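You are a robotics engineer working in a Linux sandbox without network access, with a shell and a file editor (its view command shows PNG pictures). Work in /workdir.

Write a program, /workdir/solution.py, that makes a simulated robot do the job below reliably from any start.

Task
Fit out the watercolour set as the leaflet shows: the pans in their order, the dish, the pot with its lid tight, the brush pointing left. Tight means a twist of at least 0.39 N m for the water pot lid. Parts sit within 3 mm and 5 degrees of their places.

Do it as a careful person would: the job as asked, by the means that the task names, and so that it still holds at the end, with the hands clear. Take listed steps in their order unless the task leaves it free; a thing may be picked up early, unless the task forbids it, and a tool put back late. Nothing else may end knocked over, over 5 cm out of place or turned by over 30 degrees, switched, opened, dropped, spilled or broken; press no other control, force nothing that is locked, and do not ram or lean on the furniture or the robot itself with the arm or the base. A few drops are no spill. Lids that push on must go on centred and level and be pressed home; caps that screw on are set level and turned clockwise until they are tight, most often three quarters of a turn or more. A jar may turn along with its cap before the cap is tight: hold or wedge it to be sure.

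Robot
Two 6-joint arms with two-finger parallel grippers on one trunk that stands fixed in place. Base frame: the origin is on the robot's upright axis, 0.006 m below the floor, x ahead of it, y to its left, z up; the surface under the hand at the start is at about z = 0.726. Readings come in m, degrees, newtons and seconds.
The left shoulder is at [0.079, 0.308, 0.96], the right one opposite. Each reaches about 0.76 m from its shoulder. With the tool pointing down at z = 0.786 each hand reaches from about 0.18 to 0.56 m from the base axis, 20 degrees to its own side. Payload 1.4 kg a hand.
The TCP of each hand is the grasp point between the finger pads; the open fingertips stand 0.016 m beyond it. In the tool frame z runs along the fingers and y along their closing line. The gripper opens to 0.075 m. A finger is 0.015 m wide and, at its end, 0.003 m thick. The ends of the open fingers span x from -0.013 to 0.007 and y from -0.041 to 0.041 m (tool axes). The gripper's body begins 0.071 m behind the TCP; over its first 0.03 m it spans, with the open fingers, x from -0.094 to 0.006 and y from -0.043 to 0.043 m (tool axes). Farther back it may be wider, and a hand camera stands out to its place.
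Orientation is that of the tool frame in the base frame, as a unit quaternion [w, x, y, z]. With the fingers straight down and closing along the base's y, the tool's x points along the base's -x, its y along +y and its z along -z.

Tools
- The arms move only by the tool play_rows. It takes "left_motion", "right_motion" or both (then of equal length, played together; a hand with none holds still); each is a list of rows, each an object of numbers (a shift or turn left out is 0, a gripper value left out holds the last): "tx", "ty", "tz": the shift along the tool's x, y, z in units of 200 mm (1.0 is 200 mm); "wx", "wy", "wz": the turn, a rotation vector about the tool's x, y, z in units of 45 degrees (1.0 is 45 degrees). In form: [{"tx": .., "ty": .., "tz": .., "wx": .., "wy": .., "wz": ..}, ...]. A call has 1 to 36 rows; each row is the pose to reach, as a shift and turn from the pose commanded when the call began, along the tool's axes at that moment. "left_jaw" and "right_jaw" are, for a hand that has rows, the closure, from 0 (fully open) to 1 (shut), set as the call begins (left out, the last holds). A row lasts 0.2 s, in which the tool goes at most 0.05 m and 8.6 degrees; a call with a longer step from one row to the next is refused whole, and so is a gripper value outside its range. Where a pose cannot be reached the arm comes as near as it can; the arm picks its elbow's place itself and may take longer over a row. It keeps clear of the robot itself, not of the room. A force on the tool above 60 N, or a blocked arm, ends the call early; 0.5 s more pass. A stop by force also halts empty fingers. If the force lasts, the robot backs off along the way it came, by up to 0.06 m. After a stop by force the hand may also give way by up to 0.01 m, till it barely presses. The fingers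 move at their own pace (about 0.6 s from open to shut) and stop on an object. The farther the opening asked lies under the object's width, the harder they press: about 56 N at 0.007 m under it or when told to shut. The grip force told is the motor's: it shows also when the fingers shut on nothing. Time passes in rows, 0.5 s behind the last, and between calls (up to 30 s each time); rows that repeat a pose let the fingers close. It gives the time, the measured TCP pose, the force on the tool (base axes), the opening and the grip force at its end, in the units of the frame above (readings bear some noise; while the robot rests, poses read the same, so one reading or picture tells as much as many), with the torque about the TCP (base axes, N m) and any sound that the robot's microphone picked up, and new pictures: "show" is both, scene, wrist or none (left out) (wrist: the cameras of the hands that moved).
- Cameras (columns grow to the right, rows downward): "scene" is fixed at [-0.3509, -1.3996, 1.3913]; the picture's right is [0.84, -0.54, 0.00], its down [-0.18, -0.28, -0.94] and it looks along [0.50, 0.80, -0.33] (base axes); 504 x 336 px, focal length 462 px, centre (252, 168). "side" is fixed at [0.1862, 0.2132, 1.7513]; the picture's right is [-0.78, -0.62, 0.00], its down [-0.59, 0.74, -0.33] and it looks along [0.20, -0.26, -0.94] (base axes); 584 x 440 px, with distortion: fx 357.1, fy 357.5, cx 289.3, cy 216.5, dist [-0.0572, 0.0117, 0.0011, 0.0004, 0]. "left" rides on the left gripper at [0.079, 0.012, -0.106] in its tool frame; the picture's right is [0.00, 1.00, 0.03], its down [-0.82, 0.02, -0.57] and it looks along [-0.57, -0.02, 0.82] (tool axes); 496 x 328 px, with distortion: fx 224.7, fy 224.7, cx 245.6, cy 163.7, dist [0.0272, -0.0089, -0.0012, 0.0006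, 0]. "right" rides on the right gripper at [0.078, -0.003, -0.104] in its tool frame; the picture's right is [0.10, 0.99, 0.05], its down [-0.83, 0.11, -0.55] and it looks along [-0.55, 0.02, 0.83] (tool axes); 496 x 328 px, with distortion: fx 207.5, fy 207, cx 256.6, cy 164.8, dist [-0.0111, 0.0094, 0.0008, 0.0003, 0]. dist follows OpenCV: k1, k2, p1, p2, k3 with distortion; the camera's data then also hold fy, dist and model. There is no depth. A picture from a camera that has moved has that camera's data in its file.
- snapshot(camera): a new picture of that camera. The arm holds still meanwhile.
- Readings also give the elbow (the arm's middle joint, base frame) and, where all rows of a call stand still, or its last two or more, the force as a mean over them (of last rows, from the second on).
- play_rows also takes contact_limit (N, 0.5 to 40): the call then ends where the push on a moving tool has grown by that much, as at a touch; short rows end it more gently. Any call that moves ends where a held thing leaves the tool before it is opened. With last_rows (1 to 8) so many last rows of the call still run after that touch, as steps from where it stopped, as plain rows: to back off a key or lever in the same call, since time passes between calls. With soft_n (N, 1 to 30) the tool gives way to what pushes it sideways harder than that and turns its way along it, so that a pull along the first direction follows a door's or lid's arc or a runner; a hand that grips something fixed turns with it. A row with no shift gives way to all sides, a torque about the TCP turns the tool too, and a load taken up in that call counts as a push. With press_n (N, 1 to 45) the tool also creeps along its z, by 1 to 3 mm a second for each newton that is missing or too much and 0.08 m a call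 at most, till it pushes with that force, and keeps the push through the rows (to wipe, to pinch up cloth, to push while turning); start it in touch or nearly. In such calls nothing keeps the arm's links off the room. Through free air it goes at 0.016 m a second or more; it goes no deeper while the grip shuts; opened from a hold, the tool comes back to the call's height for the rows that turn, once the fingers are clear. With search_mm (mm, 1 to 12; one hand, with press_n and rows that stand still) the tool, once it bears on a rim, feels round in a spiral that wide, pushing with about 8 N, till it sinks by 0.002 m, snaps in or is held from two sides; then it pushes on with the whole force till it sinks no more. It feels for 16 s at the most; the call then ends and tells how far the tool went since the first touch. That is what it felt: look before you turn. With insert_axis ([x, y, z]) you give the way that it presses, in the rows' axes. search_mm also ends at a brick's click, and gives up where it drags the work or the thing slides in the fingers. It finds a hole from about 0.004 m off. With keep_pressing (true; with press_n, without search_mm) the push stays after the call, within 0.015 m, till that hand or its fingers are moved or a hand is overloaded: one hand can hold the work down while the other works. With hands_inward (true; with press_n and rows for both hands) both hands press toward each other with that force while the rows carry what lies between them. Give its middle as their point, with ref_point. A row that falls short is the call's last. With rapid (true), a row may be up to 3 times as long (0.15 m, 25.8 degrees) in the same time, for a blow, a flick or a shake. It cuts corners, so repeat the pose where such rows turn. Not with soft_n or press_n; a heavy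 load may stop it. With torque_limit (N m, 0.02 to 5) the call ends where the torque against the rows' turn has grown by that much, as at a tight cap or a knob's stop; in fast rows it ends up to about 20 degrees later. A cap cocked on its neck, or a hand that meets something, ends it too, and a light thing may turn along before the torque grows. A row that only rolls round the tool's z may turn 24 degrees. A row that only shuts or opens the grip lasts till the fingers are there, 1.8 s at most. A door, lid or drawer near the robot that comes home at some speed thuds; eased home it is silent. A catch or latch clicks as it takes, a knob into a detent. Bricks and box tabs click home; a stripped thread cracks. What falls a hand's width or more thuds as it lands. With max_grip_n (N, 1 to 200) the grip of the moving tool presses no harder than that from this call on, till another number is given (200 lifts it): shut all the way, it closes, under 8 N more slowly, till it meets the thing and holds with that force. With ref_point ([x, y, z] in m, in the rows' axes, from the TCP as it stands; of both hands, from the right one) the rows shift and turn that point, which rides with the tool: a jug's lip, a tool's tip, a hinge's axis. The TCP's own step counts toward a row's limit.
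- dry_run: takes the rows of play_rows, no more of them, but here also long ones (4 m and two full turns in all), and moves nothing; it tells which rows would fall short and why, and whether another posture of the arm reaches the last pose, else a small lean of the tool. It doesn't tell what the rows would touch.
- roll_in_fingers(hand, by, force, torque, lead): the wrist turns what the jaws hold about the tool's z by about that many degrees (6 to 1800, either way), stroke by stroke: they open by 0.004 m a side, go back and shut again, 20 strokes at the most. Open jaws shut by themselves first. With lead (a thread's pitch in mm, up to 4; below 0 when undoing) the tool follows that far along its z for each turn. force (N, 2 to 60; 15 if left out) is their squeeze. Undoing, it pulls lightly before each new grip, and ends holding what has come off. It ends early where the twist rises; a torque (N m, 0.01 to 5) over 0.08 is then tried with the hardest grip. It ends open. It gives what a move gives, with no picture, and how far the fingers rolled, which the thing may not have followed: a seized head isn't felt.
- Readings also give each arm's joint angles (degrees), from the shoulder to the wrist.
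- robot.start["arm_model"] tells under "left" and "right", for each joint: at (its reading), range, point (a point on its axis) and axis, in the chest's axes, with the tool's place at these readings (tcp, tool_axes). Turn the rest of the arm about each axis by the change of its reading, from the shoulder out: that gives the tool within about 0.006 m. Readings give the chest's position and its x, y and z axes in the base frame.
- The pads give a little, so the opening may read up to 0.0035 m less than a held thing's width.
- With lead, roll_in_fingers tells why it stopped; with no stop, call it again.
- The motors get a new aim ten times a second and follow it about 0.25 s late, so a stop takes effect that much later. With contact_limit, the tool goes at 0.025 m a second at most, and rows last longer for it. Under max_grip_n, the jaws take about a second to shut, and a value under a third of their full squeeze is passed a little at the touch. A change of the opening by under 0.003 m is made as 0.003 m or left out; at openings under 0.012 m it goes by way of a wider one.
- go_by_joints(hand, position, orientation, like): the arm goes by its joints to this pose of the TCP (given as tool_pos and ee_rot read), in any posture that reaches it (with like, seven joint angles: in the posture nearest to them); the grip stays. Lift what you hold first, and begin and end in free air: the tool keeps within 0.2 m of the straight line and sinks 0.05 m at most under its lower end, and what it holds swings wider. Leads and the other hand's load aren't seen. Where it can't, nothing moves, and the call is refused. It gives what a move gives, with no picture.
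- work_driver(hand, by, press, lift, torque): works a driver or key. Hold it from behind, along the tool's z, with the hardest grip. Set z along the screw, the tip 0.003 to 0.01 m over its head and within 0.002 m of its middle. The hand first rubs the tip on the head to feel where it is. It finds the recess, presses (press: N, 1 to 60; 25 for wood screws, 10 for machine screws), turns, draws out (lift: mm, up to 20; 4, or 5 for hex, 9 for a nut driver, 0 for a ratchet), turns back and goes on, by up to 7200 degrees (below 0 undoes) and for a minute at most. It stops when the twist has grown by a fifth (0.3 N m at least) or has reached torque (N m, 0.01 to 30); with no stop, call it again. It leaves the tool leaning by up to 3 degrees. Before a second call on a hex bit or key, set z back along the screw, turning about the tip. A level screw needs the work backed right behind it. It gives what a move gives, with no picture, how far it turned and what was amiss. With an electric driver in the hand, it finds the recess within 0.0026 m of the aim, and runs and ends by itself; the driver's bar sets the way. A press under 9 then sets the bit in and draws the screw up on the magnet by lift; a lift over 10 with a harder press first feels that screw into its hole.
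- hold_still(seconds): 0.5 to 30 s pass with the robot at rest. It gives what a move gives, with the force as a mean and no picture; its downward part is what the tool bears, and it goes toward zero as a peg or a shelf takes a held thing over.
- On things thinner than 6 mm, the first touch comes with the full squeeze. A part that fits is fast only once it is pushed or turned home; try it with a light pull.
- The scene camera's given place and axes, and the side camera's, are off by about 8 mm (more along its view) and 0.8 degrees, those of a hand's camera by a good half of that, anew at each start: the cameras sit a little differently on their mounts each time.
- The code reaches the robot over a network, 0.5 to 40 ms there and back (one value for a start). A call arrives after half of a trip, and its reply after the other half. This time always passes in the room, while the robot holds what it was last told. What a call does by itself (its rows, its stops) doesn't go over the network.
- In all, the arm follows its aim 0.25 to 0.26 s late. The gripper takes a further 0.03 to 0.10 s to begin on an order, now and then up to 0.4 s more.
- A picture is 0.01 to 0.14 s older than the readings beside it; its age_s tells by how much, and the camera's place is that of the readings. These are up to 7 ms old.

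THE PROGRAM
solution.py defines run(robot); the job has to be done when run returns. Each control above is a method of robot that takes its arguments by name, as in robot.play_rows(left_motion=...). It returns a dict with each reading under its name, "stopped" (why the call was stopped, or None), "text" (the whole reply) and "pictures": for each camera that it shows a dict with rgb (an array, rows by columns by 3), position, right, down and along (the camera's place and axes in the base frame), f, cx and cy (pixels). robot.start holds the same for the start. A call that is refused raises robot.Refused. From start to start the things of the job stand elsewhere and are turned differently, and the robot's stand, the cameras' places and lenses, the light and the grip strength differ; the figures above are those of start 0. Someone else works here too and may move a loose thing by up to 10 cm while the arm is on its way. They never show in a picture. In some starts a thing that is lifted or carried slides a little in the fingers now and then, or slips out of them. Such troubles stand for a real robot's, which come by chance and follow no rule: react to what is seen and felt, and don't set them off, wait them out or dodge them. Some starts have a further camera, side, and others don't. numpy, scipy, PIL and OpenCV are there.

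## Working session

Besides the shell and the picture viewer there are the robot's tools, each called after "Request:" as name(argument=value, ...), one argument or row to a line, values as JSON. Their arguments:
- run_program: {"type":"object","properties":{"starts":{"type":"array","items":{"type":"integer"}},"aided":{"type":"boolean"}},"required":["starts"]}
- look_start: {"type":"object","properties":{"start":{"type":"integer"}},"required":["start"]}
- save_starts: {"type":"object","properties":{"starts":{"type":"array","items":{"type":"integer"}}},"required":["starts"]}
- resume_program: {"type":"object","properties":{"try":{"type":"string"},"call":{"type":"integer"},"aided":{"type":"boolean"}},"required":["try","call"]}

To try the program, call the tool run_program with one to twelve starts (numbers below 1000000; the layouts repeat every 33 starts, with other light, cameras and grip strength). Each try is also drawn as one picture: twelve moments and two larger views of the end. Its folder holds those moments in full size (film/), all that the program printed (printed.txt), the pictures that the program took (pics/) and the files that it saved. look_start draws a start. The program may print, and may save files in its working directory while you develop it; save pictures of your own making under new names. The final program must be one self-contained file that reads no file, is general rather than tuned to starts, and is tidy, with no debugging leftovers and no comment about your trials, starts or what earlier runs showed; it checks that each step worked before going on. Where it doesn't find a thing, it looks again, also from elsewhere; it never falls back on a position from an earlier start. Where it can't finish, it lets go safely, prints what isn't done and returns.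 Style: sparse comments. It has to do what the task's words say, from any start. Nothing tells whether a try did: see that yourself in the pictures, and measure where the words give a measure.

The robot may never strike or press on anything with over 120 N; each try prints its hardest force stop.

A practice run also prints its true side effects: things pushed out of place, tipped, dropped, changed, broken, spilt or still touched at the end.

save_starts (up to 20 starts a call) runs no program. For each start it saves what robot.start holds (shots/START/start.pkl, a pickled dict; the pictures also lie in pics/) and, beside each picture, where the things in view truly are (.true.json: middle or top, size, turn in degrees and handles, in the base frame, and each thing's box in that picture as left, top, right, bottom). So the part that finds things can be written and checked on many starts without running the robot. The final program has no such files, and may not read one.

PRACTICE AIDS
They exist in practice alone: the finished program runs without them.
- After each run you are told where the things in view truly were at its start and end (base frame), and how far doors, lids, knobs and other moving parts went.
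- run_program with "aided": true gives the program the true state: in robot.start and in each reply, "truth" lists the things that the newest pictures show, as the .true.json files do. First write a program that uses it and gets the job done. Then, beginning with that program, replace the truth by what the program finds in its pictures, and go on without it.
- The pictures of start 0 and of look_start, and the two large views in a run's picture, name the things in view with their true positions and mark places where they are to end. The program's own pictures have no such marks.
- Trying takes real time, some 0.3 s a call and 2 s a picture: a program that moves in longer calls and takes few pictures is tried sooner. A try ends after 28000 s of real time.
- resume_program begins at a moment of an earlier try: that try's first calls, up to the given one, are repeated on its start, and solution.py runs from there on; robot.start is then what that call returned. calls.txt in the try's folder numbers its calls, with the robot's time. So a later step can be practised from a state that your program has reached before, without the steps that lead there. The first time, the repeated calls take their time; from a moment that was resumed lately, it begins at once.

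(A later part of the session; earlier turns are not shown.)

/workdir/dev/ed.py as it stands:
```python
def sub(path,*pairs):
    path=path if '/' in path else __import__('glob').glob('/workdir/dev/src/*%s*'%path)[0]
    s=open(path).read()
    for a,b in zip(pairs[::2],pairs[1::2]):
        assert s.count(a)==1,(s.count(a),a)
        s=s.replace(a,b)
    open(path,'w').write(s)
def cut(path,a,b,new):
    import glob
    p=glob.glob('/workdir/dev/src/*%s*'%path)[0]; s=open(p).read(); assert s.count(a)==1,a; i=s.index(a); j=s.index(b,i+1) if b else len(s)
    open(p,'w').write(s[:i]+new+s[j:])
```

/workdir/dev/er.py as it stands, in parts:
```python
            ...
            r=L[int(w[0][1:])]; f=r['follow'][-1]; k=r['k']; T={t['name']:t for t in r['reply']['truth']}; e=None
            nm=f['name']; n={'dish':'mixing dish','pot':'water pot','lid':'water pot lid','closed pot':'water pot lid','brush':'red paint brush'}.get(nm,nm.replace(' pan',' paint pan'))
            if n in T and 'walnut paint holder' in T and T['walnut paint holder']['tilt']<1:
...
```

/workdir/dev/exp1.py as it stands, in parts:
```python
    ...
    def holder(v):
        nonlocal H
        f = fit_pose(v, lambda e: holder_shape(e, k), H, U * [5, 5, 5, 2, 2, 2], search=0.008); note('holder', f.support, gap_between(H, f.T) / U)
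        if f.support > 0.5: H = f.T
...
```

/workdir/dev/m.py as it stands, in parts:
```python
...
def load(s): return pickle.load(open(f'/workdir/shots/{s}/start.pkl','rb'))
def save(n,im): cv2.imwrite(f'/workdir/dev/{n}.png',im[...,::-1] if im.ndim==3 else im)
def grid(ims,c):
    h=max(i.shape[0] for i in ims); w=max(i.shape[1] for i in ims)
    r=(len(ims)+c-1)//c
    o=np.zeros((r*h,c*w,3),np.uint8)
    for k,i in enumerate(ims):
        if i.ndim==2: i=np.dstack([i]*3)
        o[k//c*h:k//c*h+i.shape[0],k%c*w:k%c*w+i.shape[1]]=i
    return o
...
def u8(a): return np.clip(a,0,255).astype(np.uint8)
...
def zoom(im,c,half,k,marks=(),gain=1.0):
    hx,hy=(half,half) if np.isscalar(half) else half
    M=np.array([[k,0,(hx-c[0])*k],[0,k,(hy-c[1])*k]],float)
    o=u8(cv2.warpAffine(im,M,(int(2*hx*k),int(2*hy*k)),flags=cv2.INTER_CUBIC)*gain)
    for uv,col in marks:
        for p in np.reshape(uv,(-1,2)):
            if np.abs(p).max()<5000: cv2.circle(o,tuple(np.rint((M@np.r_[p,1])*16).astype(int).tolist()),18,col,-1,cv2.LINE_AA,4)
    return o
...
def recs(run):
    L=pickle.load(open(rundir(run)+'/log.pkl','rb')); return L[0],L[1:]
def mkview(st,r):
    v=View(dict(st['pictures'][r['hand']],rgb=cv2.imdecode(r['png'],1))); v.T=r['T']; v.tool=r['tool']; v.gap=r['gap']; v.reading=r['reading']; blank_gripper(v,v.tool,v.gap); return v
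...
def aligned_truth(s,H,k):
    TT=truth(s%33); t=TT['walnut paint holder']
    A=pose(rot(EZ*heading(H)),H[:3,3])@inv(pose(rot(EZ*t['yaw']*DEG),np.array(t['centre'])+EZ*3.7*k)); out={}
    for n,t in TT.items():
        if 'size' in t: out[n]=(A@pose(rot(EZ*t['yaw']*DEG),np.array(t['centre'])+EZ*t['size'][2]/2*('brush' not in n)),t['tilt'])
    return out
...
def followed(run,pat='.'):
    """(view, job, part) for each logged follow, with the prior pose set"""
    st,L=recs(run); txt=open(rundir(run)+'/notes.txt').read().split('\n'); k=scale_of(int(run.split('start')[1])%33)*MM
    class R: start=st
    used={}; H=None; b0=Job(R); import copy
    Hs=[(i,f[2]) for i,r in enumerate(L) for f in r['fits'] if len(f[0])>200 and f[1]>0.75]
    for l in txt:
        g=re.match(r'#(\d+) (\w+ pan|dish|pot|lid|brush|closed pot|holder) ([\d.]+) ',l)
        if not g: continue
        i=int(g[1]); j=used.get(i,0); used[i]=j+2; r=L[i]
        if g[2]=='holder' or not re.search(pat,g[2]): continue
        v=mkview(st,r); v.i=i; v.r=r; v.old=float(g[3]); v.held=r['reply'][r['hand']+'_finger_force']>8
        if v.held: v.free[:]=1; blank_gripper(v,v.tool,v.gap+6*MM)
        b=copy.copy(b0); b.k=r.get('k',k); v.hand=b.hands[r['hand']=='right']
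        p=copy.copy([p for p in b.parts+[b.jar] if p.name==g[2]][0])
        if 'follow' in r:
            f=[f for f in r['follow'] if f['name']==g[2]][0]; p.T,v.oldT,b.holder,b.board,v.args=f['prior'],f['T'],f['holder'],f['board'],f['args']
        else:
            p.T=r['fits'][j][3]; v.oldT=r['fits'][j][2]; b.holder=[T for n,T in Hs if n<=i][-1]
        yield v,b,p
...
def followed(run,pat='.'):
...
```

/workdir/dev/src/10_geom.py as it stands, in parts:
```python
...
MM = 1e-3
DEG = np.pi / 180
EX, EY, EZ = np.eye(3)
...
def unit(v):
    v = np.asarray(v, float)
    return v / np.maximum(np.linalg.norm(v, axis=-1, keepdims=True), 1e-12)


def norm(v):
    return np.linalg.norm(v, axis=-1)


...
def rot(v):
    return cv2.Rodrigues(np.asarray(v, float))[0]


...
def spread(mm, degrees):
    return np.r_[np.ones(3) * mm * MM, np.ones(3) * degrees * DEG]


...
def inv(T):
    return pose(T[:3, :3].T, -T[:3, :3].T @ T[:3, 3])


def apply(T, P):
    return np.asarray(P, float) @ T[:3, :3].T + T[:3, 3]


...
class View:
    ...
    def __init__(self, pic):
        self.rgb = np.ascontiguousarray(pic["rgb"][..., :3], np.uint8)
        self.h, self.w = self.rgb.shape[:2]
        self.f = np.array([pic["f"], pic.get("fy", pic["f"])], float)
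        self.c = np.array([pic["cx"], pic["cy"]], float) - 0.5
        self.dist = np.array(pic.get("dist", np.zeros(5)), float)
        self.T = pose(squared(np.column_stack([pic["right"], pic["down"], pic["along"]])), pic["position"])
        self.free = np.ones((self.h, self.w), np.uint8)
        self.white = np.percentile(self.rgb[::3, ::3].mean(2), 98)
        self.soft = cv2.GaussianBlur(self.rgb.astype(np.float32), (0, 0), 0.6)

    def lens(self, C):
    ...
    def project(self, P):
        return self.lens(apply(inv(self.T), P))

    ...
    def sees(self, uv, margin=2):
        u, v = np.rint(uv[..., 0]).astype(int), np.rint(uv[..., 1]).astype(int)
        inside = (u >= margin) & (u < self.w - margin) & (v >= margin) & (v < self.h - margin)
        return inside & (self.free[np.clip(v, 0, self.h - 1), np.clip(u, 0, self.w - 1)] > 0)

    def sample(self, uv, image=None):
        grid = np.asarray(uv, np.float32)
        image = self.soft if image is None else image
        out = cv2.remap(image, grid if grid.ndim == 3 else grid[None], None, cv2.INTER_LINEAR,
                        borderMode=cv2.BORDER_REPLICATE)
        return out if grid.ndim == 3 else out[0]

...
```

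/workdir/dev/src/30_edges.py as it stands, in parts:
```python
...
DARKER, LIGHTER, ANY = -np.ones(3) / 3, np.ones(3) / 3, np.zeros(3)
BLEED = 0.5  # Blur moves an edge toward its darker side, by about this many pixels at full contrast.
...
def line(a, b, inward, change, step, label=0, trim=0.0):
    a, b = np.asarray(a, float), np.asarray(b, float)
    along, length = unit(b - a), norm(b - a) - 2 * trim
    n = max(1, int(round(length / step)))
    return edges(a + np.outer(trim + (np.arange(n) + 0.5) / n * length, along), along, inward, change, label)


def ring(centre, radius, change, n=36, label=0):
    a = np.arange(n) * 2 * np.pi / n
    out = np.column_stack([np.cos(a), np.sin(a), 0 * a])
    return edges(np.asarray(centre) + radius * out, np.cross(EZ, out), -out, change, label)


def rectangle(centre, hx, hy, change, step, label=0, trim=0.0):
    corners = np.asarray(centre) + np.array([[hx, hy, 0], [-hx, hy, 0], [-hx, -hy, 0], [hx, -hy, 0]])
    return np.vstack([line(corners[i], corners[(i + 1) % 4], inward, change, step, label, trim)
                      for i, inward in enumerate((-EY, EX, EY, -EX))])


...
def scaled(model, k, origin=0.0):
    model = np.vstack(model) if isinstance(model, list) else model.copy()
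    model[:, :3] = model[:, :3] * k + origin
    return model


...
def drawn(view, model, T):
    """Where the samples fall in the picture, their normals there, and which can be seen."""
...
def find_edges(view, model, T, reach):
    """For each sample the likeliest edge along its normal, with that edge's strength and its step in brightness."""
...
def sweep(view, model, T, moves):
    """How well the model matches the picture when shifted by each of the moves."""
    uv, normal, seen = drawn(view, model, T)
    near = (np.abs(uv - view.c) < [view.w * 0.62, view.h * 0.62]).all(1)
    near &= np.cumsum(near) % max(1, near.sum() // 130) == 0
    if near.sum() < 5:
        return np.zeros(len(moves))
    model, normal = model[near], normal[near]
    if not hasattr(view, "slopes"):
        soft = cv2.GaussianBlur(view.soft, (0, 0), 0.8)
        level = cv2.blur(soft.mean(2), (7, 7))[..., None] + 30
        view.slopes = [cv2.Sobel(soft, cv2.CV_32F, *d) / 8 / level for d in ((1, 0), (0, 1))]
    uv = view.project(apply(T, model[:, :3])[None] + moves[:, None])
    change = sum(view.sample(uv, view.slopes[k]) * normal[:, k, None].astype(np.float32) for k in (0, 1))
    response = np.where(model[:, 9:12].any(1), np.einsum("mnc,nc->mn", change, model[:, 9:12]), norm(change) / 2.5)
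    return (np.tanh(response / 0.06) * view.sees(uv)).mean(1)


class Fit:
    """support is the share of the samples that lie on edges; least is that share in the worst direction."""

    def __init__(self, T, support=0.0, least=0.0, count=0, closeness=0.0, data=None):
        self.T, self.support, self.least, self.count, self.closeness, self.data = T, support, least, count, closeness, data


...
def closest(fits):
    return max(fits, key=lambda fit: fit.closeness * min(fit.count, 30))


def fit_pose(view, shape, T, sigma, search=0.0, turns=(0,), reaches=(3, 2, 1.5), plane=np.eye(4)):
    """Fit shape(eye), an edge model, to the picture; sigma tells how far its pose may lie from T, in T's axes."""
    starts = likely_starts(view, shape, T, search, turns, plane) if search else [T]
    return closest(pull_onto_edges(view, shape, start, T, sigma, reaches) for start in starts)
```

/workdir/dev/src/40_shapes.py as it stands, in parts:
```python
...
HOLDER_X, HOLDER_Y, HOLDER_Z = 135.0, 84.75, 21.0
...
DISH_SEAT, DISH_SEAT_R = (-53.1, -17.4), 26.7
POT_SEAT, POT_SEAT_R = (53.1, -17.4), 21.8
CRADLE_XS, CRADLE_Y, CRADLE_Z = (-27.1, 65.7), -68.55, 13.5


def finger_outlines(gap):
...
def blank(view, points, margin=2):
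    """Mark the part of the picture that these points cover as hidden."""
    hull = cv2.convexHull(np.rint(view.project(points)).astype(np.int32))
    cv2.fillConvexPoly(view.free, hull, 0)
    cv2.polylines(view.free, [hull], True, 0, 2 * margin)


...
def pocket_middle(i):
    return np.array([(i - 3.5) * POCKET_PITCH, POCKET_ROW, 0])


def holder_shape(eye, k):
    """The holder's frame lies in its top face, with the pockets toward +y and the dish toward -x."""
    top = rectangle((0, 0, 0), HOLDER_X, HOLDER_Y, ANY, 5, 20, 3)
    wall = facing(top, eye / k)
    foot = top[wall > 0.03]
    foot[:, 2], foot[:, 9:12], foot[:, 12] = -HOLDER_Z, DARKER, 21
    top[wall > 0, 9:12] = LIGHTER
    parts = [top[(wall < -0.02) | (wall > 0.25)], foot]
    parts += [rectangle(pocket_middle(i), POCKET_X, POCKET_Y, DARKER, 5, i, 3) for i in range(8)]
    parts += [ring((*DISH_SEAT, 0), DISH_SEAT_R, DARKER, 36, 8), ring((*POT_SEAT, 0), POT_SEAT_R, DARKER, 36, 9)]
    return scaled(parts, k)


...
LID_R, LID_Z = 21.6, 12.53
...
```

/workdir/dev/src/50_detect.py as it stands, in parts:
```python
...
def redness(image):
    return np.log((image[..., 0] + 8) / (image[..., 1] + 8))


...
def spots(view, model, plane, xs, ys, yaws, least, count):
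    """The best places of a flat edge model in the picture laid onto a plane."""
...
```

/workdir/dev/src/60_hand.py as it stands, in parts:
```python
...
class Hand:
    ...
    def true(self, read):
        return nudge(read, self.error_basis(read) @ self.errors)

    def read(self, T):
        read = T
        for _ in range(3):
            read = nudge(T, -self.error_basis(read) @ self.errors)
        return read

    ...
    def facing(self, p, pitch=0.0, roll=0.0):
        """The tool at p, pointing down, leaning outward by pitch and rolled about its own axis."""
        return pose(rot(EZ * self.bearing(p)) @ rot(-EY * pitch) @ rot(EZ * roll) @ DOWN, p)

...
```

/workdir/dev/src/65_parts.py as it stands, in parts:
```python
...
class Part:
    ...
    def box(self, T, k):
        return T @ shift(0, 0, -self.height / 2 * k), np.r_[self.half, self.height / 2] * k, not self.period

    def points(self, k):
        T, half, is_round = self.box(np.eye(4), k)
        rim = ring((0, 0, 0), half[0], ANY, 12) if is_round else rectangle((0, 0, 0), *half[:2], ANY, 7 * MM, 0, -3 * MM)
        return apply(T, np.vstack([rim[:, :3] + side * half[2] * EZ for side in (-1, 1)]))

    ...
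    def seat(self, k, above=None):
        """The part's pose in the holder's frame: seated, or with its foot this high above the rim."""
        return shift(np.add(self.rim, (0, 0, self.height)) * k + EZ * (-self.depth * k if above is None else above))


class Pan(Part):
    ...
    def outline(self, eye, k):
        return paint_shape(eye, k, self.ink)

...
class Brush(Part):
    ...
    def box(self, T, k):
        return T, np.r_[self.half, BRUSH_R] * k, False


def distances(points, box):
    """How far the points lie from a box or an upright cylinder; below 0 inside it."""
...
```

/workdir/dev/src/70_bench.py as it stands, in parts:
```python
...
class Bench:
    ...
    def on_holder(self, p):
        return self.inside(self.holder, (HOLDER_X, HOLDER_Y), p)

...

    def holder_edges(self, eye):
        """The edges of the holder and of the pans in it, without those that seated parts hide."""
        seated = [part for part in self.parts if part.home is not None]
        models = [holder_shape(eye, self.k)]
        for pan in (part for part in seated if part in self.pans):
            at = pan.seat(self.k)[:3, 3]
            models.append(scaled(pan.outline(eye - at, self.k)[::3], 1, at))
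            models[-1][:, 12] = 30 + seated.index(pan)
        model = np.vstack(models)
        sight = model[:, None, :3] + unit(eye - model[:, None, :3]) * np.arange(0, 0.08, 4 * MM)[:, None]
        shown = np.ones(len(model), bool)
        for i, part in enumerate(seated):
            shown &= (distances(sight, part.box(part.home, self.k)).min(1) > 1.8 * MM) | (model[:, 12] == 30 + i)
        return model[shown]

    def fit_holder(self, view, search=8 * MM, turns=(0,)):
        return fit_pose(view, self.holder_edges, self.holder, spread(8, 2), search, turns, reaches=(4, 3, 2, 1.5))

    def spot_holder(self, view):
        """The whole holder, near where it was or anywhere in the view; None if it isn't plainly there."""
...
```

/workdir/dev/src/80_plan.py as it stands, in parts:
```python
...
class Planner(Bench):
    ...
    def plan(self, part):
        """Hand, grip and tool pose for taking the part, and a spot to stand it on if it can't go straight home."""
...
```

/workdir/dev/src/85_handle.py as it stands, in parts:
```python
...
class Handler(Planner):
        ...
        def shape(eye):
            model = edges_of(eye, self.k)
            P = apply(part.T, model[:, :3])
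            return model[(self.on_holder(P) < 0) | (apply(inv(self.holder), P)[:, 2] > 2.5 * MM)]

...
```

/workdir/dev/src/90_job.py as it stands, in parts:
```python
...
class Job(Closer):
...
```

View /workdir/dev/a.png

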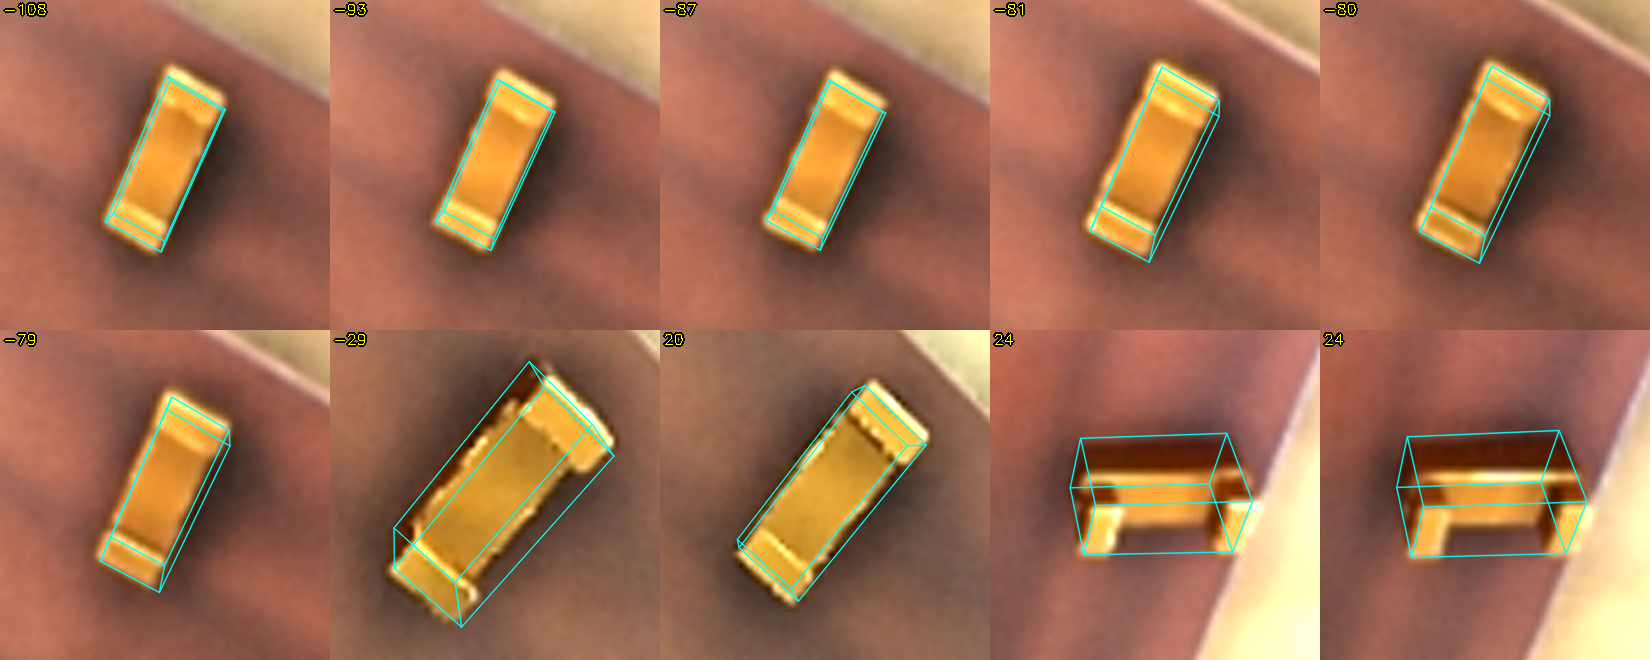

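```bash
cd /workdir/dev && rm -rf /tmp/src_bak4; cp -r src /tmp/src_bak4; sed -n 76,180p src/40_shapes.py; cat ed.py
```

```text
def paint_shape(eye, k, ink):
    paint = rectangle((0, 0, 0), 11.52, 19.38, ink, 1.6, 0, 1.5)
    paint[facing(paint, eye / k) > 0, 2] = -0.3
    return scaled(paint, k)


def pan_shape(eye, k, ink):
    shell = rectangle((0, 0, -0.3), PAN_X, PAN_Y, WHITER, 2.2, 1, 2)
    wall = facing(shell, eye / k)
    shell[wall > 0.05, :3] += 0.3 * shell[wall > 0.05, 6:9] - 12.45 * EZ
    parts = [shell[wall > -0.45]]
    for sx, sy in itertools.product((-1, 1), repeat=2):
        shows_side, shows_end = sx * eye[0] > PAN_X * k, sy * eye[1] > PAN_Y * k
        if shows_side != shows_end:
            parts.append(line((sx * PAN_X, sy * PAN_Y, 0), (sx * (PAN_X - 0.3), sy * (PAN_Y - 0.3), -13),
                              -sy * EY if shows_side else -sx * EX, WHITER, 1.6, 2, 1.5))
    return np.vstack([paint_shape(eye, k, ink), scaled(parts, k)])


def backlit_pan_shape(eye, k, ink):
    """Against the light the walls are dark, and glare whitens the far side of the paint."""
    model = pan_shape(eye, k, ink)
    top = scaled(rectangle((0, 0, -0.1), PAN_X, PAN_Y, LIGHTER, 1.8, 3, 1.5), k)
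    walls = model[(model[:, 12] > 0) & (model[:, 2] < -k)]
    walls[:, 9:12] = DARKER
    return np.vstack([model[(model[:, 12] == 0) & (facing(model, eye) > -0.3)], top, walls])


def silhouette(profile, eye, change, label=0, n=72):
    """The outline of a turned body, as seen from somewhere above it."""
    depth = np.linspace(profile[0, 0], profile[-1, 0], 40)
    radius = np.interp(depth, *profile.T)
    out = ring((0, 0, 0), 1, ANY, 180)[np.arange(181) % 180, :3]
    i = np.argmax((radius - (out @ eye)[:, None]) / (max(eye[2], 1) + depth), 1)
    P = out * radius[i, None] - np.outer(depth[i], EZ)
    walked = np.r_[0, np.cumsum(norm(np.cross(np.diff(P, axis=0), unit(eye))))]
    at = lambda t: np.column_stack([np.interp((np.arange(n) + t) / n * walked[-1], walked, c) for c in P.T])
    return edges(at(0.5), unit(at(1) - at(0)), -unit(at(0.5) * [1, 1, 0]), change, label)


def dish_shape(eye, k):
    lip = ring((0, 0, -0.5), 25.86, WHITER, 60)
    return scaled([ring((0, 0, -0.5), 22.9, -WHITER, 60), lip[facing(lip, eye / k) > 0.2],
                   silhouette(DISH_PROFILE, eye / k, WHITER)], k)


def shaded_dish_shape(eye, k):
    """Under the gripper the far side of the lip turns grey, and the wall mirrors the ground."""
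    inner, outer = ring((0, 0, -0.5), 22.9, -WHITER, 72), ring((0, 0, -0.5), 25.9, WHITER, 72)
    wall, body = facing(outer, eye / k), silhouette(DISH_PROFILE, eye / k, ANY, 1, 48)
    outer[wall < -0.15, 9:12] = ANY
    return scaled([inner[(wall > -0.15) | (np.arange(72) % 4 == 0)], outer, glossy(body[body[:, 2] < -8])], k)


def lid_shape(eye, k, change=DARKER):
    return scaled(silhouette(LID_PROFILE, eye / k, change), k)


def glossy_lid_shape(eye, k):
    """Glare can make the lid's top lighter than the holder, and lighter than the lid's own wall."""
    top = ring((0, 0, -0.2), LID_R - 0.2, LIGHTER, 36, 1)
    return np.vstack([lid_shape(eye, k, ANY), scaled(top[facing(top, eye / k) > 0.2], k)])


def pot_shape(eye, k):
    """The glaze mirrors the ground near the foot, so only the lip and the sides are of use."""
    body, mouth = silhouette(POT_PROFILE, eye / k, TEALER, 1, 84), ring((0, 0, 0), 14.88, DARKER, 48)
    wall = facing(mouth, eye / k)
    return scaled([mouth, ring((0, 0, -0.1), 17.87, TEALER, 48, 1)[wall < -0.25],
                   ring((0, 0, 0), 17.55, LIGHTER, 48, 1)[wall > 0.3], glossy(body[np.abs(body[:, 2] + 28) < 11])], k)


def jar_shape(eye, k):
    down = (JAR_Z - POT_Z) * EZ
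    body = silhouette(POT_PROFILE, eye / k + down, TEALER, 1, 84)
    return np.vstack([glossy_lid_shape(eye, k), scaled(glossy(body[np.abs(body[:, 2] + 32) < 8]), k, -down * k)])


def foot_shape(eye, k):
    """The pot seen from below, in a frame that lies in its bottom and points down."""
    body = silhouette(FOOT_PROFILE, eye / k, (-0.7, -0.1, -0.2), 0, 96)
    return scaled(body[body[:, 2] > -29], k)


def brush_shape(eye, k):
    """The brush's x runs from the hair to the end of the handle. What is seen at a low angle gets few samples."""
    toward, red = unit(eye * [0, 1, 1]), (0.5, -0.9, -0.1)
    across, off = np.cross(EX, toward), norm(eye[1:]) / k
    first, last, *marks = np.arctan2(np.array([-92, 94, -65.5, -34.4, 96.2]) - eye[0] / k, off)
    even = eye[0] / k + off * np.tan(np.linspace(first, last, 48))
    parts = []
    for xs, change, label in ((even[even > -32], red, 0), (even[even < -67], DARKER, 1)):
        radius = np.interp(xs, *BRUSH_PROFILE.T)
        parts += [glossy(edges(np.outer(xs, EX) + np.outer(radius * side, across), EX, -side * across, change, label),
                         30 * radius / np.hypot(xs - eye[0] / k, off)) for side in (-1, 1)]
    counts = np.rint(16 * (np.cos(marks) / np.cos(marks).max()) ** 3).astype(int)
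    for n, (x, radius, inward, change) in zip(counts, ((-65.5, 4.7, -EX, DARKER), (-34.4, 5, EX, red), (96.2, 1, -EX, red))):
        a = np.linspace(-0.6, 0.6, n)[:, None]
        out = np.cos(a) * toward + np.sin(a) * across
        parts.append(edges(x * EX + radius * out, np.cross(EX, out), inward, change, 2))
    return scaled(parts, k)


def board_shape(eye, k):
    return scaled(rectangle((0, 0, 0), BOARD_X, BOARD_Y, (0.8, 0.1, 0.1), 8, 0, 5), k)
def sub(path,*pairs):
    path=path if '/' in path else __import__('glob').glob('/workdir/dev/src/*%s*'%path)[0]
    s=open(path).read()
    for a,b in zip(pairs[::2],pairs[1::2]):
        assert s.count(a)==1,(s.count(a),a)
        s=s.replace(a,b)
    open(path,'w').write(s)
def cut(path,a,b,new):
    import glob
    p=glob.glob('/workdir/dev/src/*%s*'%path)[0]; s=open(p).read(); assert s.count(a)==1,a; i=s.index(a); j=s.index(b,i+1) if b else len(s)
    open(p,'w').write(s[:i]+new+s[j:])
```

```bash
cd /workdir/dev && cat > t.py <<'E'
from ed import *
# memory
sub('10_','''        self.soft = cv2.GaussianBlur(self.rgb.astype(np.float32), (0, 0), 0.6)
''','''
    @functools.lru_cache(2)
    def soft(self):
        return cv2.GaussianBlur(self.rgb.astype(np.float32), (0, 0), 0.6)

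    @functools.lru_cache(2)
    def slopes(self):
        soft = cv2.GaussianBlur(self.soft(), (0, 0), 0.8)
        level = cv2.blur(soft.mean(2), (7, 7))[..., None] + 30
        return [cv2.Sobel(soft, cv2.CV_32F, *d) / 8 / level for d in ((1, 0), (0, 1))]
''','image = self.soft if','image = self.soft() if')
cut('30_','    if not hasattr(view, "slopes")','\n\nclass Fit','''    scores = []
    for some in np.array_split(moves, len(moves) // 1000 + 1):
        uv = view.project(apply(T, model[:, :3])[None] + some[:, None])
        change = sum(view.sample(uv, view.slopes()[k]) * normal[:, k, None].astype(np.float32) for k in (0, 1))
        response = np.where(model[:, 9:12].any(1), np.einsum("mnc,nc->mn", change, model[:, 9:12]), norm(change) / 2.5)
        scores.append((np.tanh(response / 0.06) * view.sees(uv)).mean(1))
    return np.concatenate(scores)
''')
sub('40_','HOLDER_X, HOLDER_Y, ANY, 5, 20, 3)','HOLDER_X, HOLDER_Y, ANY, 2.5, 20, 3)','top[(wall < -0.02) | (wall > 0.25)]','top[(wall < 0.02) | (wall > 0.25)]',
 'DISH_SEAT_R, DARKER, 36, 8), ring((*POT_SEAT, 0), POT_SEAT_R, DARKER, 36, 9)','DISH_SEAT_R, DARKER, 54, 8), ring((*POT_SEAT, 0), POT_SEAT_R, DARKER, 48, 9)')
cut('70_','    def holder_edges','    def fit_holder','''    def holder_edges(self, eye):
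        """The edges of the holder and of what sits in it, evenly spread in the picture and without the hidden ones."""
        seated = [part for part in self.parts if part.home is not None]
        models = [holder_shape(eye, self.k)]
        for i, part in enumerate(seated):
            at = part.seat(self.k)[:3, 3]
            if part in self.pans + [self.dish] and unit(eye - at)[2] > 0.33:
                models.append(scaled(part.outline(eye - at, self.k)[::3], 1, at))
                models[-1][:, 12] = 30 + i
        model = np.vstack(models)
        apart = norm(np.diff(unit(model[:, :3] - eye), axis=0, prepend=0))
        model = model[np.diff(np.floor(np.cumsum(np.minimum(apart / 0.012, 1))), prepend=0) > 0]
        sight = model[:, None, :3] + unit(eye - model[:, None, :3]) * np.arange(0, 0.08, 4 * MM)[:, None]
        shown = np.ones(len(model), bool)
        for i, part in enumerate(seated):
            shown &= (distances(sight, part.box(part.home, self.k)).min(1) > 1.8 * MM) | (model[:, 12] == 30 + i)
        return model[shown]

''')
E
python3 t.py; cat > hs.py <<'E'
# holder stats over logged views
from m import *
import m,os
if len(sys.argv)>1:
    for _f in sorted(glob.glob('/tmp/src_bak4/*.py')): exec(compile(open(_f).read(),_f,'exec'),m.__dict__)
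def setup(b,p):
    for i,q in enumerate(b.pans): q.rim=pocket_middle(i)
    b.parts=b.pans+[b.dish]+([b.pot,b.lid] if p.name in('pot','lid') else [b.jar])+[b.brush]; done=True
    for q in b.parts:
        done&=q.name!=p.name; q.home=q.seat(b.k) if done else None
R={}
for s in (0,7,8,9,10,12):
    for v,b,p in m.followed('023_start%d'%s,'dish|pot|lid|brush|black|red'):
        if not v.held or b.on_holder(p.T[:3,3])<0 or p.T[2,3]>b.holder[2,3]+0.08: continue
        T={t['name']:t for t in v.r['reply'].get('truth',[])}
        tp=[t for n,t in T.items() if n.endswith(p.name.replace(' pan',' paint pan').replace('closed pot','lid'))]
        if not tp or 'walnut paint holder' not in T: continue
        setup(b,p); m.blank(v,apply(v.oldT,p.points(b.k)))
        f=closest(b.fit_holder(v,r) for r in (0,8*MM))
        th=T['walnut paint holder']; c=apply(v.oldT,-EZ*b.k*{'brush':0,'closed pot':LID_Z/2}.get(p.name,p.height/2))
        d=(c-f.T[:3,3])-(np.array(tp[0]['centre'])-th['centre']-EZ*3.7*b.k)
        R.setdefault(p.name,[]).append([s,f.support,f.least,f.count,*(d@f.T[:3,:3]*1000)])
for n,r in R.items():
    r=np.array(r); print(n,len(r),'sup',np.percentile(r[:,1],[0,10,50]),'least',np.percentile(r[:,2],[0,50]),'n',r[:,3].min(),'rms',np.sqrt((r[:,4:]**2).mean(0)))
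E
python3 hs.py > /tmp/new.txt & python3 hs.py old; wait; echo; cat /tmp/new.txt
```

```text
red pan 144 sup [0.506 0.815 0.92 ] least [0.223 0.889] n 84.0 rms [2.343 0.799 0.545]
black pan 36 sup [0.756 0.782 0.838] least [0.714 0.786] n 99.0 rms [1.302 3.067 2.124]
dish 155 sup [0.466 0.739 0.838] least [0.384 0.775] n 88.0 rms [1.96  1.556 2.227]
pot 27 sup [0.771 0.831 0.912] least [0.635 0.835] n 109.0 rms [2.47  0.871 0.981]
lid 52 sup [0.764 0.846 0.941] least [0.613 0.908] n 88.0 rms [1.396 1.49  1.172]
closed pot 28 sup [0.805 0.816 0.903] least [0.664 0.847] n 104.0 rms [1.294 1.286 0.91 ]
brush 76 sup [0.319 0.551 0.882] least [0.304 0.811] n 30.0 rms [4.941 1.24  1.988]

red pan 144 sup [0.5   0.841 0.921] least [0.218 0.893] n 116.0 rms [2.365 0.79  0.592]
black pan 36 sup [0.77  0.786 0.858] least [0.655 0.818] n 145.0 rms [1.275 3.059 2.136]
dish 155 sup [0.498 0.711 0.855] least [0.366 0.788] n 133.0 rms [1.889 1.469 2.175]
pot 27 sup [0.773 0.816 0.912] least [0.605 0.842] n 147.0 rms [2.498 0.817 0.839]
lid 52 sup [0.723 0.838 0.907] least [0.511 0.846] n 124.0 rms [1.4   1.389 0.964]
closed pot 28 sup [0.751 0.776 0.887] least [0.617 0.83 ] n 166.0 rms [1.461 1.152 0.926]
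brush 76 sup [0.285 0.512 0.851] least [0.243 0.768] n 34.0 rms [4.315 1.044 2.439]
```

```bash
cd /workdir/dev && cat > t.py <<'E'
from m import *
exec(open('hs.py').read().split('R={}')[0].split('import m,os')[1])
o=[]
for s in (0,5,7,8,9,10,12):
    last=None
    for v,b,p in followed('023_start%d'%s,'brush'):
        if b.on_holder(p.T[:3,3])<0 or p.T[2,3]>b.holder[2,3]+0.035: continue
        T={t['name']:t for t in v.r['reply'].get('truth',[])}
        if 'red paint brush' not in T or 'walnut paint holder' not in T: continue
        setup(b,p); blank(v,apply(v.oldT,p.points(b.k)))
        f=closest(b.fit_holder(v,r) for r in (0,8*MM)); th=T['walnut paint holder']
        e=apply(inv(f.T),v.oldT[:3,3])*1000; t=(np.array(T['red paint brush']['centre'])-th['centre']-EZ*3.7*b.k)@rot(EZ*th['yaw']*DEG)*1000
        n=p.seat(b.k)[:3,3]*1000
        if e[2]-n[2]<5 or s==10 and v.i<345: print(s,v.i,'HF'[not v.held],'%.2f %.2f %d'%(f.support,f.least,f.count),(e-n).round(1),(t-n).round(1))
E
python3 t.py
```

```text
0 318 H 0.91 0.91 159 [-5.  -0.  -0.1] [-1.1  0.3  0.9]
0 321 H 0.89 0.87 143 [0.1 0.6 3.5] [2.5 0.2 3.9]
0 324 H 0.88 0.87 131 [0.9 0.8 2.5] [2.5 0.2 1.9]
0 325 F 0.98 0.96 208 [ 5.  -0.1 -0.6] [ 3.9 -0.1  0.9]
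0 326 F 0.96 0.94 248 [ 4.9  1.  -0.7] [ 3.9 -0.1  0.9]
0 327 F 0.96 0.94 201 [ 5.1 -0.4 -1. ] [ 3.9 -0.1  0.9]
0 328 F 0.93 0.92 167 [ 4.9  0.3 -0.2] [ 3.9 -0.1  0.9]
0 333 H 0.90 0.88 159 [-0.8  0.1  0.4] [-2.8  0.9  0.9]
0 334 F 0.97 0.96 232 [-0.5 -0.1 -0.9] [-2.3 -0.   0.9]
0 346 F 0.83 0.72 358 [-0.8 -0.5 -0.3] [-2.3 -0.   0.9]
5 336 H 0.77 0.64 212 [-0.4  0.7  0.5] [0.4 0.8 0.7]
5 337 F 0.93 0.87 260 [ 0.4 -0.5  0.8] [ 0.3 -0.2  0.7]
5 348 F 0.90 0.84 289 [ 0.1 -0.1  0. ] [ 0.3 -0.2  0.7]
7 311 H 0.73 0.71 133 [ 1.   0.9 -1.9] [-1.1 -0.2  2.9]
7 312 F 0.89 0.83 215 [-0.6 -0.   0.7] [-1.4  0.7  1.9]
7 324 F 0.81 0.68 248 [-1.8 -2.8 -1.8] [-1.4  0.7  1.9]
7 325 F 0.69 0.54 272 [-1.7  1.7 -1.9] [-1.4  0.7  1.9]
7 326 F 0.96 0.95 267 [-2.2  1.  -1.3] [-1.4  0.7  1.9]
7 327 F 0.91 0.85 215 [-0.8 -0.1  0.9] [-1.4  0.7  1.9]
7 328 F 0.87 0.73 233 [-0.1  0.  -0.9] [-1.4  0.7  1.9]
7 329 F 0.86 0.77 177 [ 0.1  0.2 -1.1] [-1.4  0.7  1.9]
7 336 H 0.85 0.76 176 [ 0.9  0.2 -0.7] [-0.5  1.1  1.9]
7 337 F 0.86 0.79 255 [ 0.5 -0.9 -1.2] [-0.1  0.2  1.9]
7 349 F 0.78 0.64 259 [-1.1 -2.9 -2.5] [-0.1  0.2  1.9]
7 350 F 0.71 0.53 281 [ 0.4 -2.4 -0.1] [-0.1  0.2  1.9]
7 351 F 0.95 0.95 265 [-1.   2.9 -1. ] [-0.1  0.2  1.9]
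7 352 F 0.83 0.73 235 [-0.6  0.3  0.4] [-0.1  0.2  1.9]
7 353 F 0.87 0.73 233 [ 0.4 -0.9  0.2] [-0.1  0.2  1.9]
7 354 F 0.91 0.88 189 [ 0.5 -0.9 -0.2] [-0.1  0.2  1.9]
7 360 H 0.84 0.75 181 [-0.4  0.2 -0.4] [-1.4  0.7  1.9]
7 366 H 0.82 0.76 174 [ 1.1 -0.1  0.1] [0.8 0.6 1.9]
7 367 F 0.88 0.80 260 [ 1.  -0.3 -1. ] [-0.1  0.2  1.9]
7 379 F 0.80 0.66 246 [-0.4 -2.9 -1.6] [-0.1  0.2  1.9]
7 380 F 0.71 0.54 280 [-0.2 -1.2 -1.5] [-0.1  0.2  1.9]
8 328 H 0.82 0.74 241 [ 0.6 -0.   1.3] [-0.6  0.7  0.6]
8 329 F 0.86 0.79 309 [ 0.3 -0.   0.3] [-1.6  0.6  0.6]
8 342 F 0.93 0.92 242 [-0.3  0.5 -0.4] [-0.6  0.7  0.6]
9 367 H 0.91 0.88 152 [ 1.6 -0.9 -0.8] [-0.3 -1.2  1.3]
9 371 H 0.91 0.88 157 [-0.5 -0.3 -0.1] [-1.9  0.3  1.3]
9 372 F 0.96 0.94 203 [-0.1  0.2 -1.7] [-1.9  0.3  0.3]
9 386 F 1.00 0.99 89 [ 0.3  1.9 -0.8] [-1.9  0.3  0.3]
10 340 H 0.52 0.24 78 [2.5 2.7 9.3] [0.4 3.5 8.7]
10 344 H 0.39 0.36 49 [-1.1  0.7  8.5] [-10.9   0.4   9.7]
12 319 H 0.81 0.74 190 [ 0.8 -1.7  2.2] [ 1.6 -0.3  8.5]
12 320 F 0.90 0.86 250 [ 1.7  0.3 -0.1] [ 1.4 -0.5 -0.5]
12 332 F 0.80 0.71 312 [ 2.9 -1.1 -0.5] [ 1.4 -0.5 -0.5]
12 333 F 0.83 0.72 315 [ 1.1  1.5 -3.4] [ 1.4 -0.5 -0.5]
12 334 F 0.95 0.94 309 [ 1.5 -0.3 -1.1] [ 1.4 -0.5 -0.5]
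```

```bash
cd /workdir && ls start0 start0/pics shots/0/pics; python3 - <<'E'
import json
d=json.load(open('/workdir/shots/0/pics/000_side.true.json'))
print(d.keys())
for t in d['things']:
    if any(k in t['name'] for k in('brush','holder')): print(t)
E
```

```text
shots/0/pics:
000_left.json
000_left.png
000_left.true.json
000_right.json
000_right.png
000_right.true.json
000_scene.json
000_scene.png
000_scene.true.json
000_side.json
000_side.png
000_side.true.json

start0:
pics

start0/pics:
000_left.json
000_left.png
000_right.json
000_right.png
000_scene.json
000_scene.png
000_side.json
000_side.png
dict_keys(['time_s', 'things'])
{'name': 'walnut paint holder', 'centre': [0.452, -0.096, 0.752], 'size': [0.259, 0.163, 0.033], 'yaw': -30.0, 'tilt': 0, 'foot_top_z': [0.735, 0.768], 'box': [246, 154, 329, 248]}
{'name': 'red paint brush', 'centre': [0.638, -0.337, 0.749], 'size': [0.185, 0.011, 0.011], 'yaw': 85.0, 'tilt': 0, 'foot_top_z': [0.744, 0.755], 'box': [268, 98, 306, 132]}
```

View /workdir/start0/pics/000_side.png

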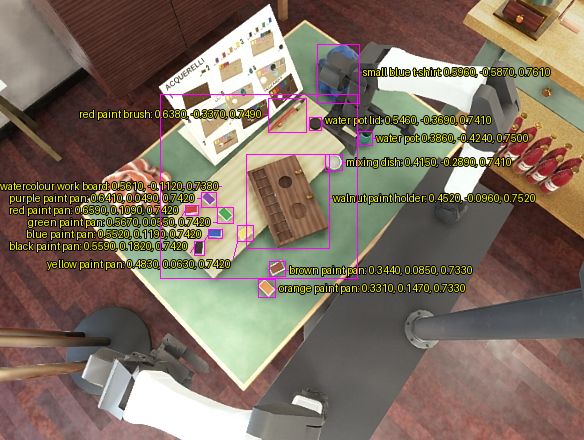

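```bash
cd /workdir/dev && cat > t.py <<'E'
from m import *
xs=np.arange(-145,145,0.25); ys=np.arange(92,-92,-0.25); out=[]
for s in (0,5,8,9,12):
    st,L=recs('023_start%d'%s)
    class R: start=st
    b=Job(R); r=[r for r in L if 'follow' in r][0]; b.k=r['k']; b.board=r['follow'][0]['board']; sheet=b.sheet
    c=apply(sheet,(0.2,0.06,0)); I=sorted(range(len(L)),key=lambda i:norm(L[i]['T'][:3,3]-c)+(unit(c-L[i]['T'][:3,3])@L[i]['T'][:3,2]<0.7))[:40:2]
    for i in I:
        v=mkview(st,L[i]); k=0.36*MM; frame=scaled(rectangle((0,0,0),HOLDER_X,HOLDER_Y,DARKER,4,0,6),k)
        for T in spots(v,frame,sheet,np.arange(-0.3,0.42,2.5*MM),np.arange(-0.03,0.3,2.5*MM),np.array([-4,0,4])*DEG,0.55,3):
            f=fit_pose(v,lambda e:frame,T,spread(20,8),reaches=(5,3,2,1.5,1.5))
            li=v.sample(v.project(apply(f.T,np.array([(*DISH_SEAT,0),(*POT_SEAT,0),(0,0,0)])*k))).mean(1)
            if f.count>0.93*len(frame) and li[0]>1.6*max(li[1:]): out.append((norm(f.T[:3,3]-v.T[:3,3]),s,v.plan(f.T,xs*k,ys*k)[0]))
out.sort(key=lambda o:o[0]); print([(round(o[0],2),o[1]) for o in out])
im=np.mean([o[2] for o in out[:12]],0); im=u8(im*1.5)
row=im[np.abs(ys-CRADLE_Y)<1.5].astype(float).mean(0); red=redness(row)
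for x in list(range(-24,-8,2))+list(range(106,124,2)): print(x,'%.2f'%red[np.argmin(abs(xs-x))],end='; ')
for x in np.array([-96.4,-65.5,-34.4,96.4])+19.3: im[::3,np.argmin(abs(xs-x))]=(0,255,255)
for x in (-135,135,*CRADLE_XS,DISH_SEAT[0]-26,DISH_SEAT[0]+26): im[::3,np.argmin(abs(xs-x))]=(255,255,0)
save('a',im[330:])
E
python3 t.py
```

```text
[(np.float64(0.18), 9), (np.float64(0.19), 12), (np.float64(0.19), 9), (np.float64(0.2), 8), (np.float64(0.2), 8), (np.float64(0.29), 12), (np.float64(0.31), 12), (np.float64(0.33), 12), (np.float64(0.33), 12), (np.float64(0.34), 0), (np.float64(0.35), 9), (np.float64(0.35), 9), (np.float64(0.35), 9), (np.float64(0.35), 9), (np.float64(0.36), 9), (np.float64(0.55), 9), (np.float64(0.55), 9)]
-24 0.00; -22 0.00; -20 0.01; -18 0.10; -16 0.21; -14 0.32; -12 0.48; -10 0.62; 106 0.69; 108 0.67; 110 0.63; 112 0.58; 114 0.53; 116 0.47; 118 0.42; 120 0.39; 122 0.38; 
```

View /workdir/dev/a.png

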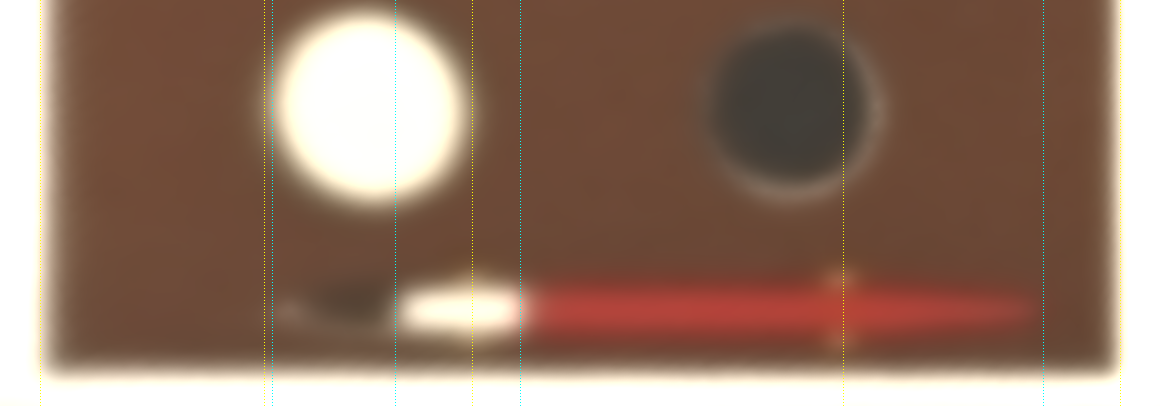

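```bash
cd /workdir/dev && grep "plan brush" ../runs/023_start10/notes.txt | cut -c1-100; python3 - <<'E'
from ed import *
sub('40_','''48, 9)]
''','''48, 9)]
    for x, side in itertools.product(CRADLE_XS, (-1, 1)):
        floor, post = np.array([x + 4 * side, CRADLE_Y, 7.6]), np.array([x, CRADLE_Y + 9.5 * side, CRADLE_Z])
        post = line(post - 3 * EX, post + 3 * EX, -side * EY, BRASSIER, 1.2, 10)
        parts += [line(floor - 5 * EY, floor + 5 * EY, -side * EX, BRASSIER, 1.5, 10), post[facing(post, eye / k) < 0.05]]
''','''-68.55, 13.5
''','''-68.55, 13.5
BRASSIER = np.array([0.2, 0.6, -0.7])
''')
E
cat > t.py <<'E'
from m import *
exec(open('hs.py').read().split('R={}')[0].split('import m,os')[1])
o=[]
for s,I in ((0,(318,333,334,346)),(7,(324,325,326,349,350,351)),(9,(371,372,386)),(10,(339,340,344,353,356)),(12,(332,333,334)),(13,(548,549,550))):
    for v,b,p in followed('023_start%d'%s,'brush'):
        if v.i not in I: continue
        T={t['name']:t for t in v.r['reply'].get('truth',[])}
        setup(b,p); blank(v,apply(v.oldT,p.points(b.k)))
        if s==13: b.jar.home=None
        f=closest(b.fit_holder(v,r) for r in (0,8*MM)); th=T['walnut paint holder']
        e=apply(inv(f.T),v.oldT[:3,3])*1000; t=(np.array(T['red paint brush']['centre'])-th['centre']-EZ*3.7*b.k)@rot(EZ*th['yaw']*DEG)*1000
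        n=p.seat(b.k)[:3,3]*1000
        print(s,v.i,'HF'[not v.held],'%.2f %.2f %d'%(f.support,f.least,f.count),(e-n).round(1),(t-n).round(1))
        if v.i in (324,325,326,344,386,548):
            model=b.holder_edges(apply(inv(f.T),v.T[:3,3])); uv,n,seen=drawn(v,model,f.T)
            tg,_,st,c,_=find_edges(v,model,f.T,1.5); e=np.sum((tg-uv)*n,1)+BLEED*c; ok=(abs(e)<0.9)&(st>0.021)
            ub=drawn(v,p.shape(apply(inv(v.oldT),v.T[:3,3]),b.k),v.oldT)[0]
            o.append(zoom(v.rgb,(248,125),(215,125),1.45,[(uv[seen&ok],(0,255,0)),(uv[seen&~ok],(255,0,0)),(ub,(0,255,255))]))
save('a',grid(o,3))
E
python3 t.py
```

```text
#332 plan brush 2.63 1.26 1.38 0.409 right pitch 30 width 11.4 False
#346 plan brush 2.37 1.34 1.03 0.429 left pitch 20 width 11.4 False
#358 plan brush 2.55 1.53 1.02 0.421 left pitch 20 width 11.4 False
#371 plan brush 2.75 1.52 1.23 0.432 left pitch 10 width 11.4 False
0 318 H 0.92 0.91 165 [-4.9  0.  -0.1] [-1.1  0.3  0.9]
0 333 H 0.91 0.89 165 [-0.8  0.1  0.4] [-2.8  0.9  0.9]
0 334 F 0.96 0.96 237 [-0.5 -0.1 -0.9] [-2.3 -0.   0.9]
0 346 F 0.83 0.72 361 [-0.8 -0.5 -0.3] [-2.3 -0.   0.9]
7 324 F 0.78 0.62 252 [-1.8 -2.6 -2.1] [-1.4  0.7  1.9]
7 325 F 0.72 0.55 287 [-1.3 -1.8 -2.2] [-1.4  0.7  1.9]
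7 326 F 0.96 0.95 273 [-2.1  1.1 -1.3] [-1.4  0.7  1.9]
7 349 F 0.78 0.65 264 [-1.1 -3.  -2.6] [-0.1  0.2  1.9]
7 350 F 0.73 0.56 292 [ 0.5 -2.  -0. ] [-0.1  0.2  1.9]
7 351 F 0.95 0.95 270 [-1.   2.9 -1.1] [-0.1  0.2  1.9]
9 371 H 0.91 0.88 166 [-0.5 -0.2 -0. ] [-1.9  0.3  1.3]
9 372 F 0.97 0.96 216 [-0.2  0.2 -1.8] [-1.9  0.3  0.3]
9 386 F 0.97 0.87 89 [ 0.3  1.9 -0.8] [-1.9  0.3  0.3]
10 339 H 0.62 0.53 121 [ 0.9 -1.7 27.2] [ 0.6 -2.9 24.7]
10 340 H 0.53 0.23 81 [2.5 2.5 9. ] [0.4 3.5 8.7]
10 344 H 0.38 0.36 49 [-1.1  0.7  8.5] [-10.9   0.4   9.7]
10 353 H 0.42 0.31 47 [ 0.  -0.7  9.2] [ 3.4 -0.5  7.7]
10 356 H 0.58 0.47 76 [ 2.   0.6 30.6] [-3.6  0.4 33.7]
12 332 F 0.84 0.73 329 [ 3.  -0.7 -0.5] [ 1.4 -0.5 -0.5]
12 333 F 0.83 0.72 315 [ 1.1  1.5 -3.4] [ 1.4 -0.5 -0.5]
12 334 F 0.95 0.94 322 [ 1.5 -0.3 -1.2] [ 1.4 -0.5 -0.5]
13 548 F 0.90 0.86 373 [-1.7 -2.9 -2.1] [-2.6  0.2  0.9]
13 549 F 0.98 0.96 328 [-1.3  0.6 -2.8] [-2.6  0.2  0.9]
13 550 F 0.86 0.78 422 [-2.3  0.9 -3.3] [-2.6  0.2  0.9]
```

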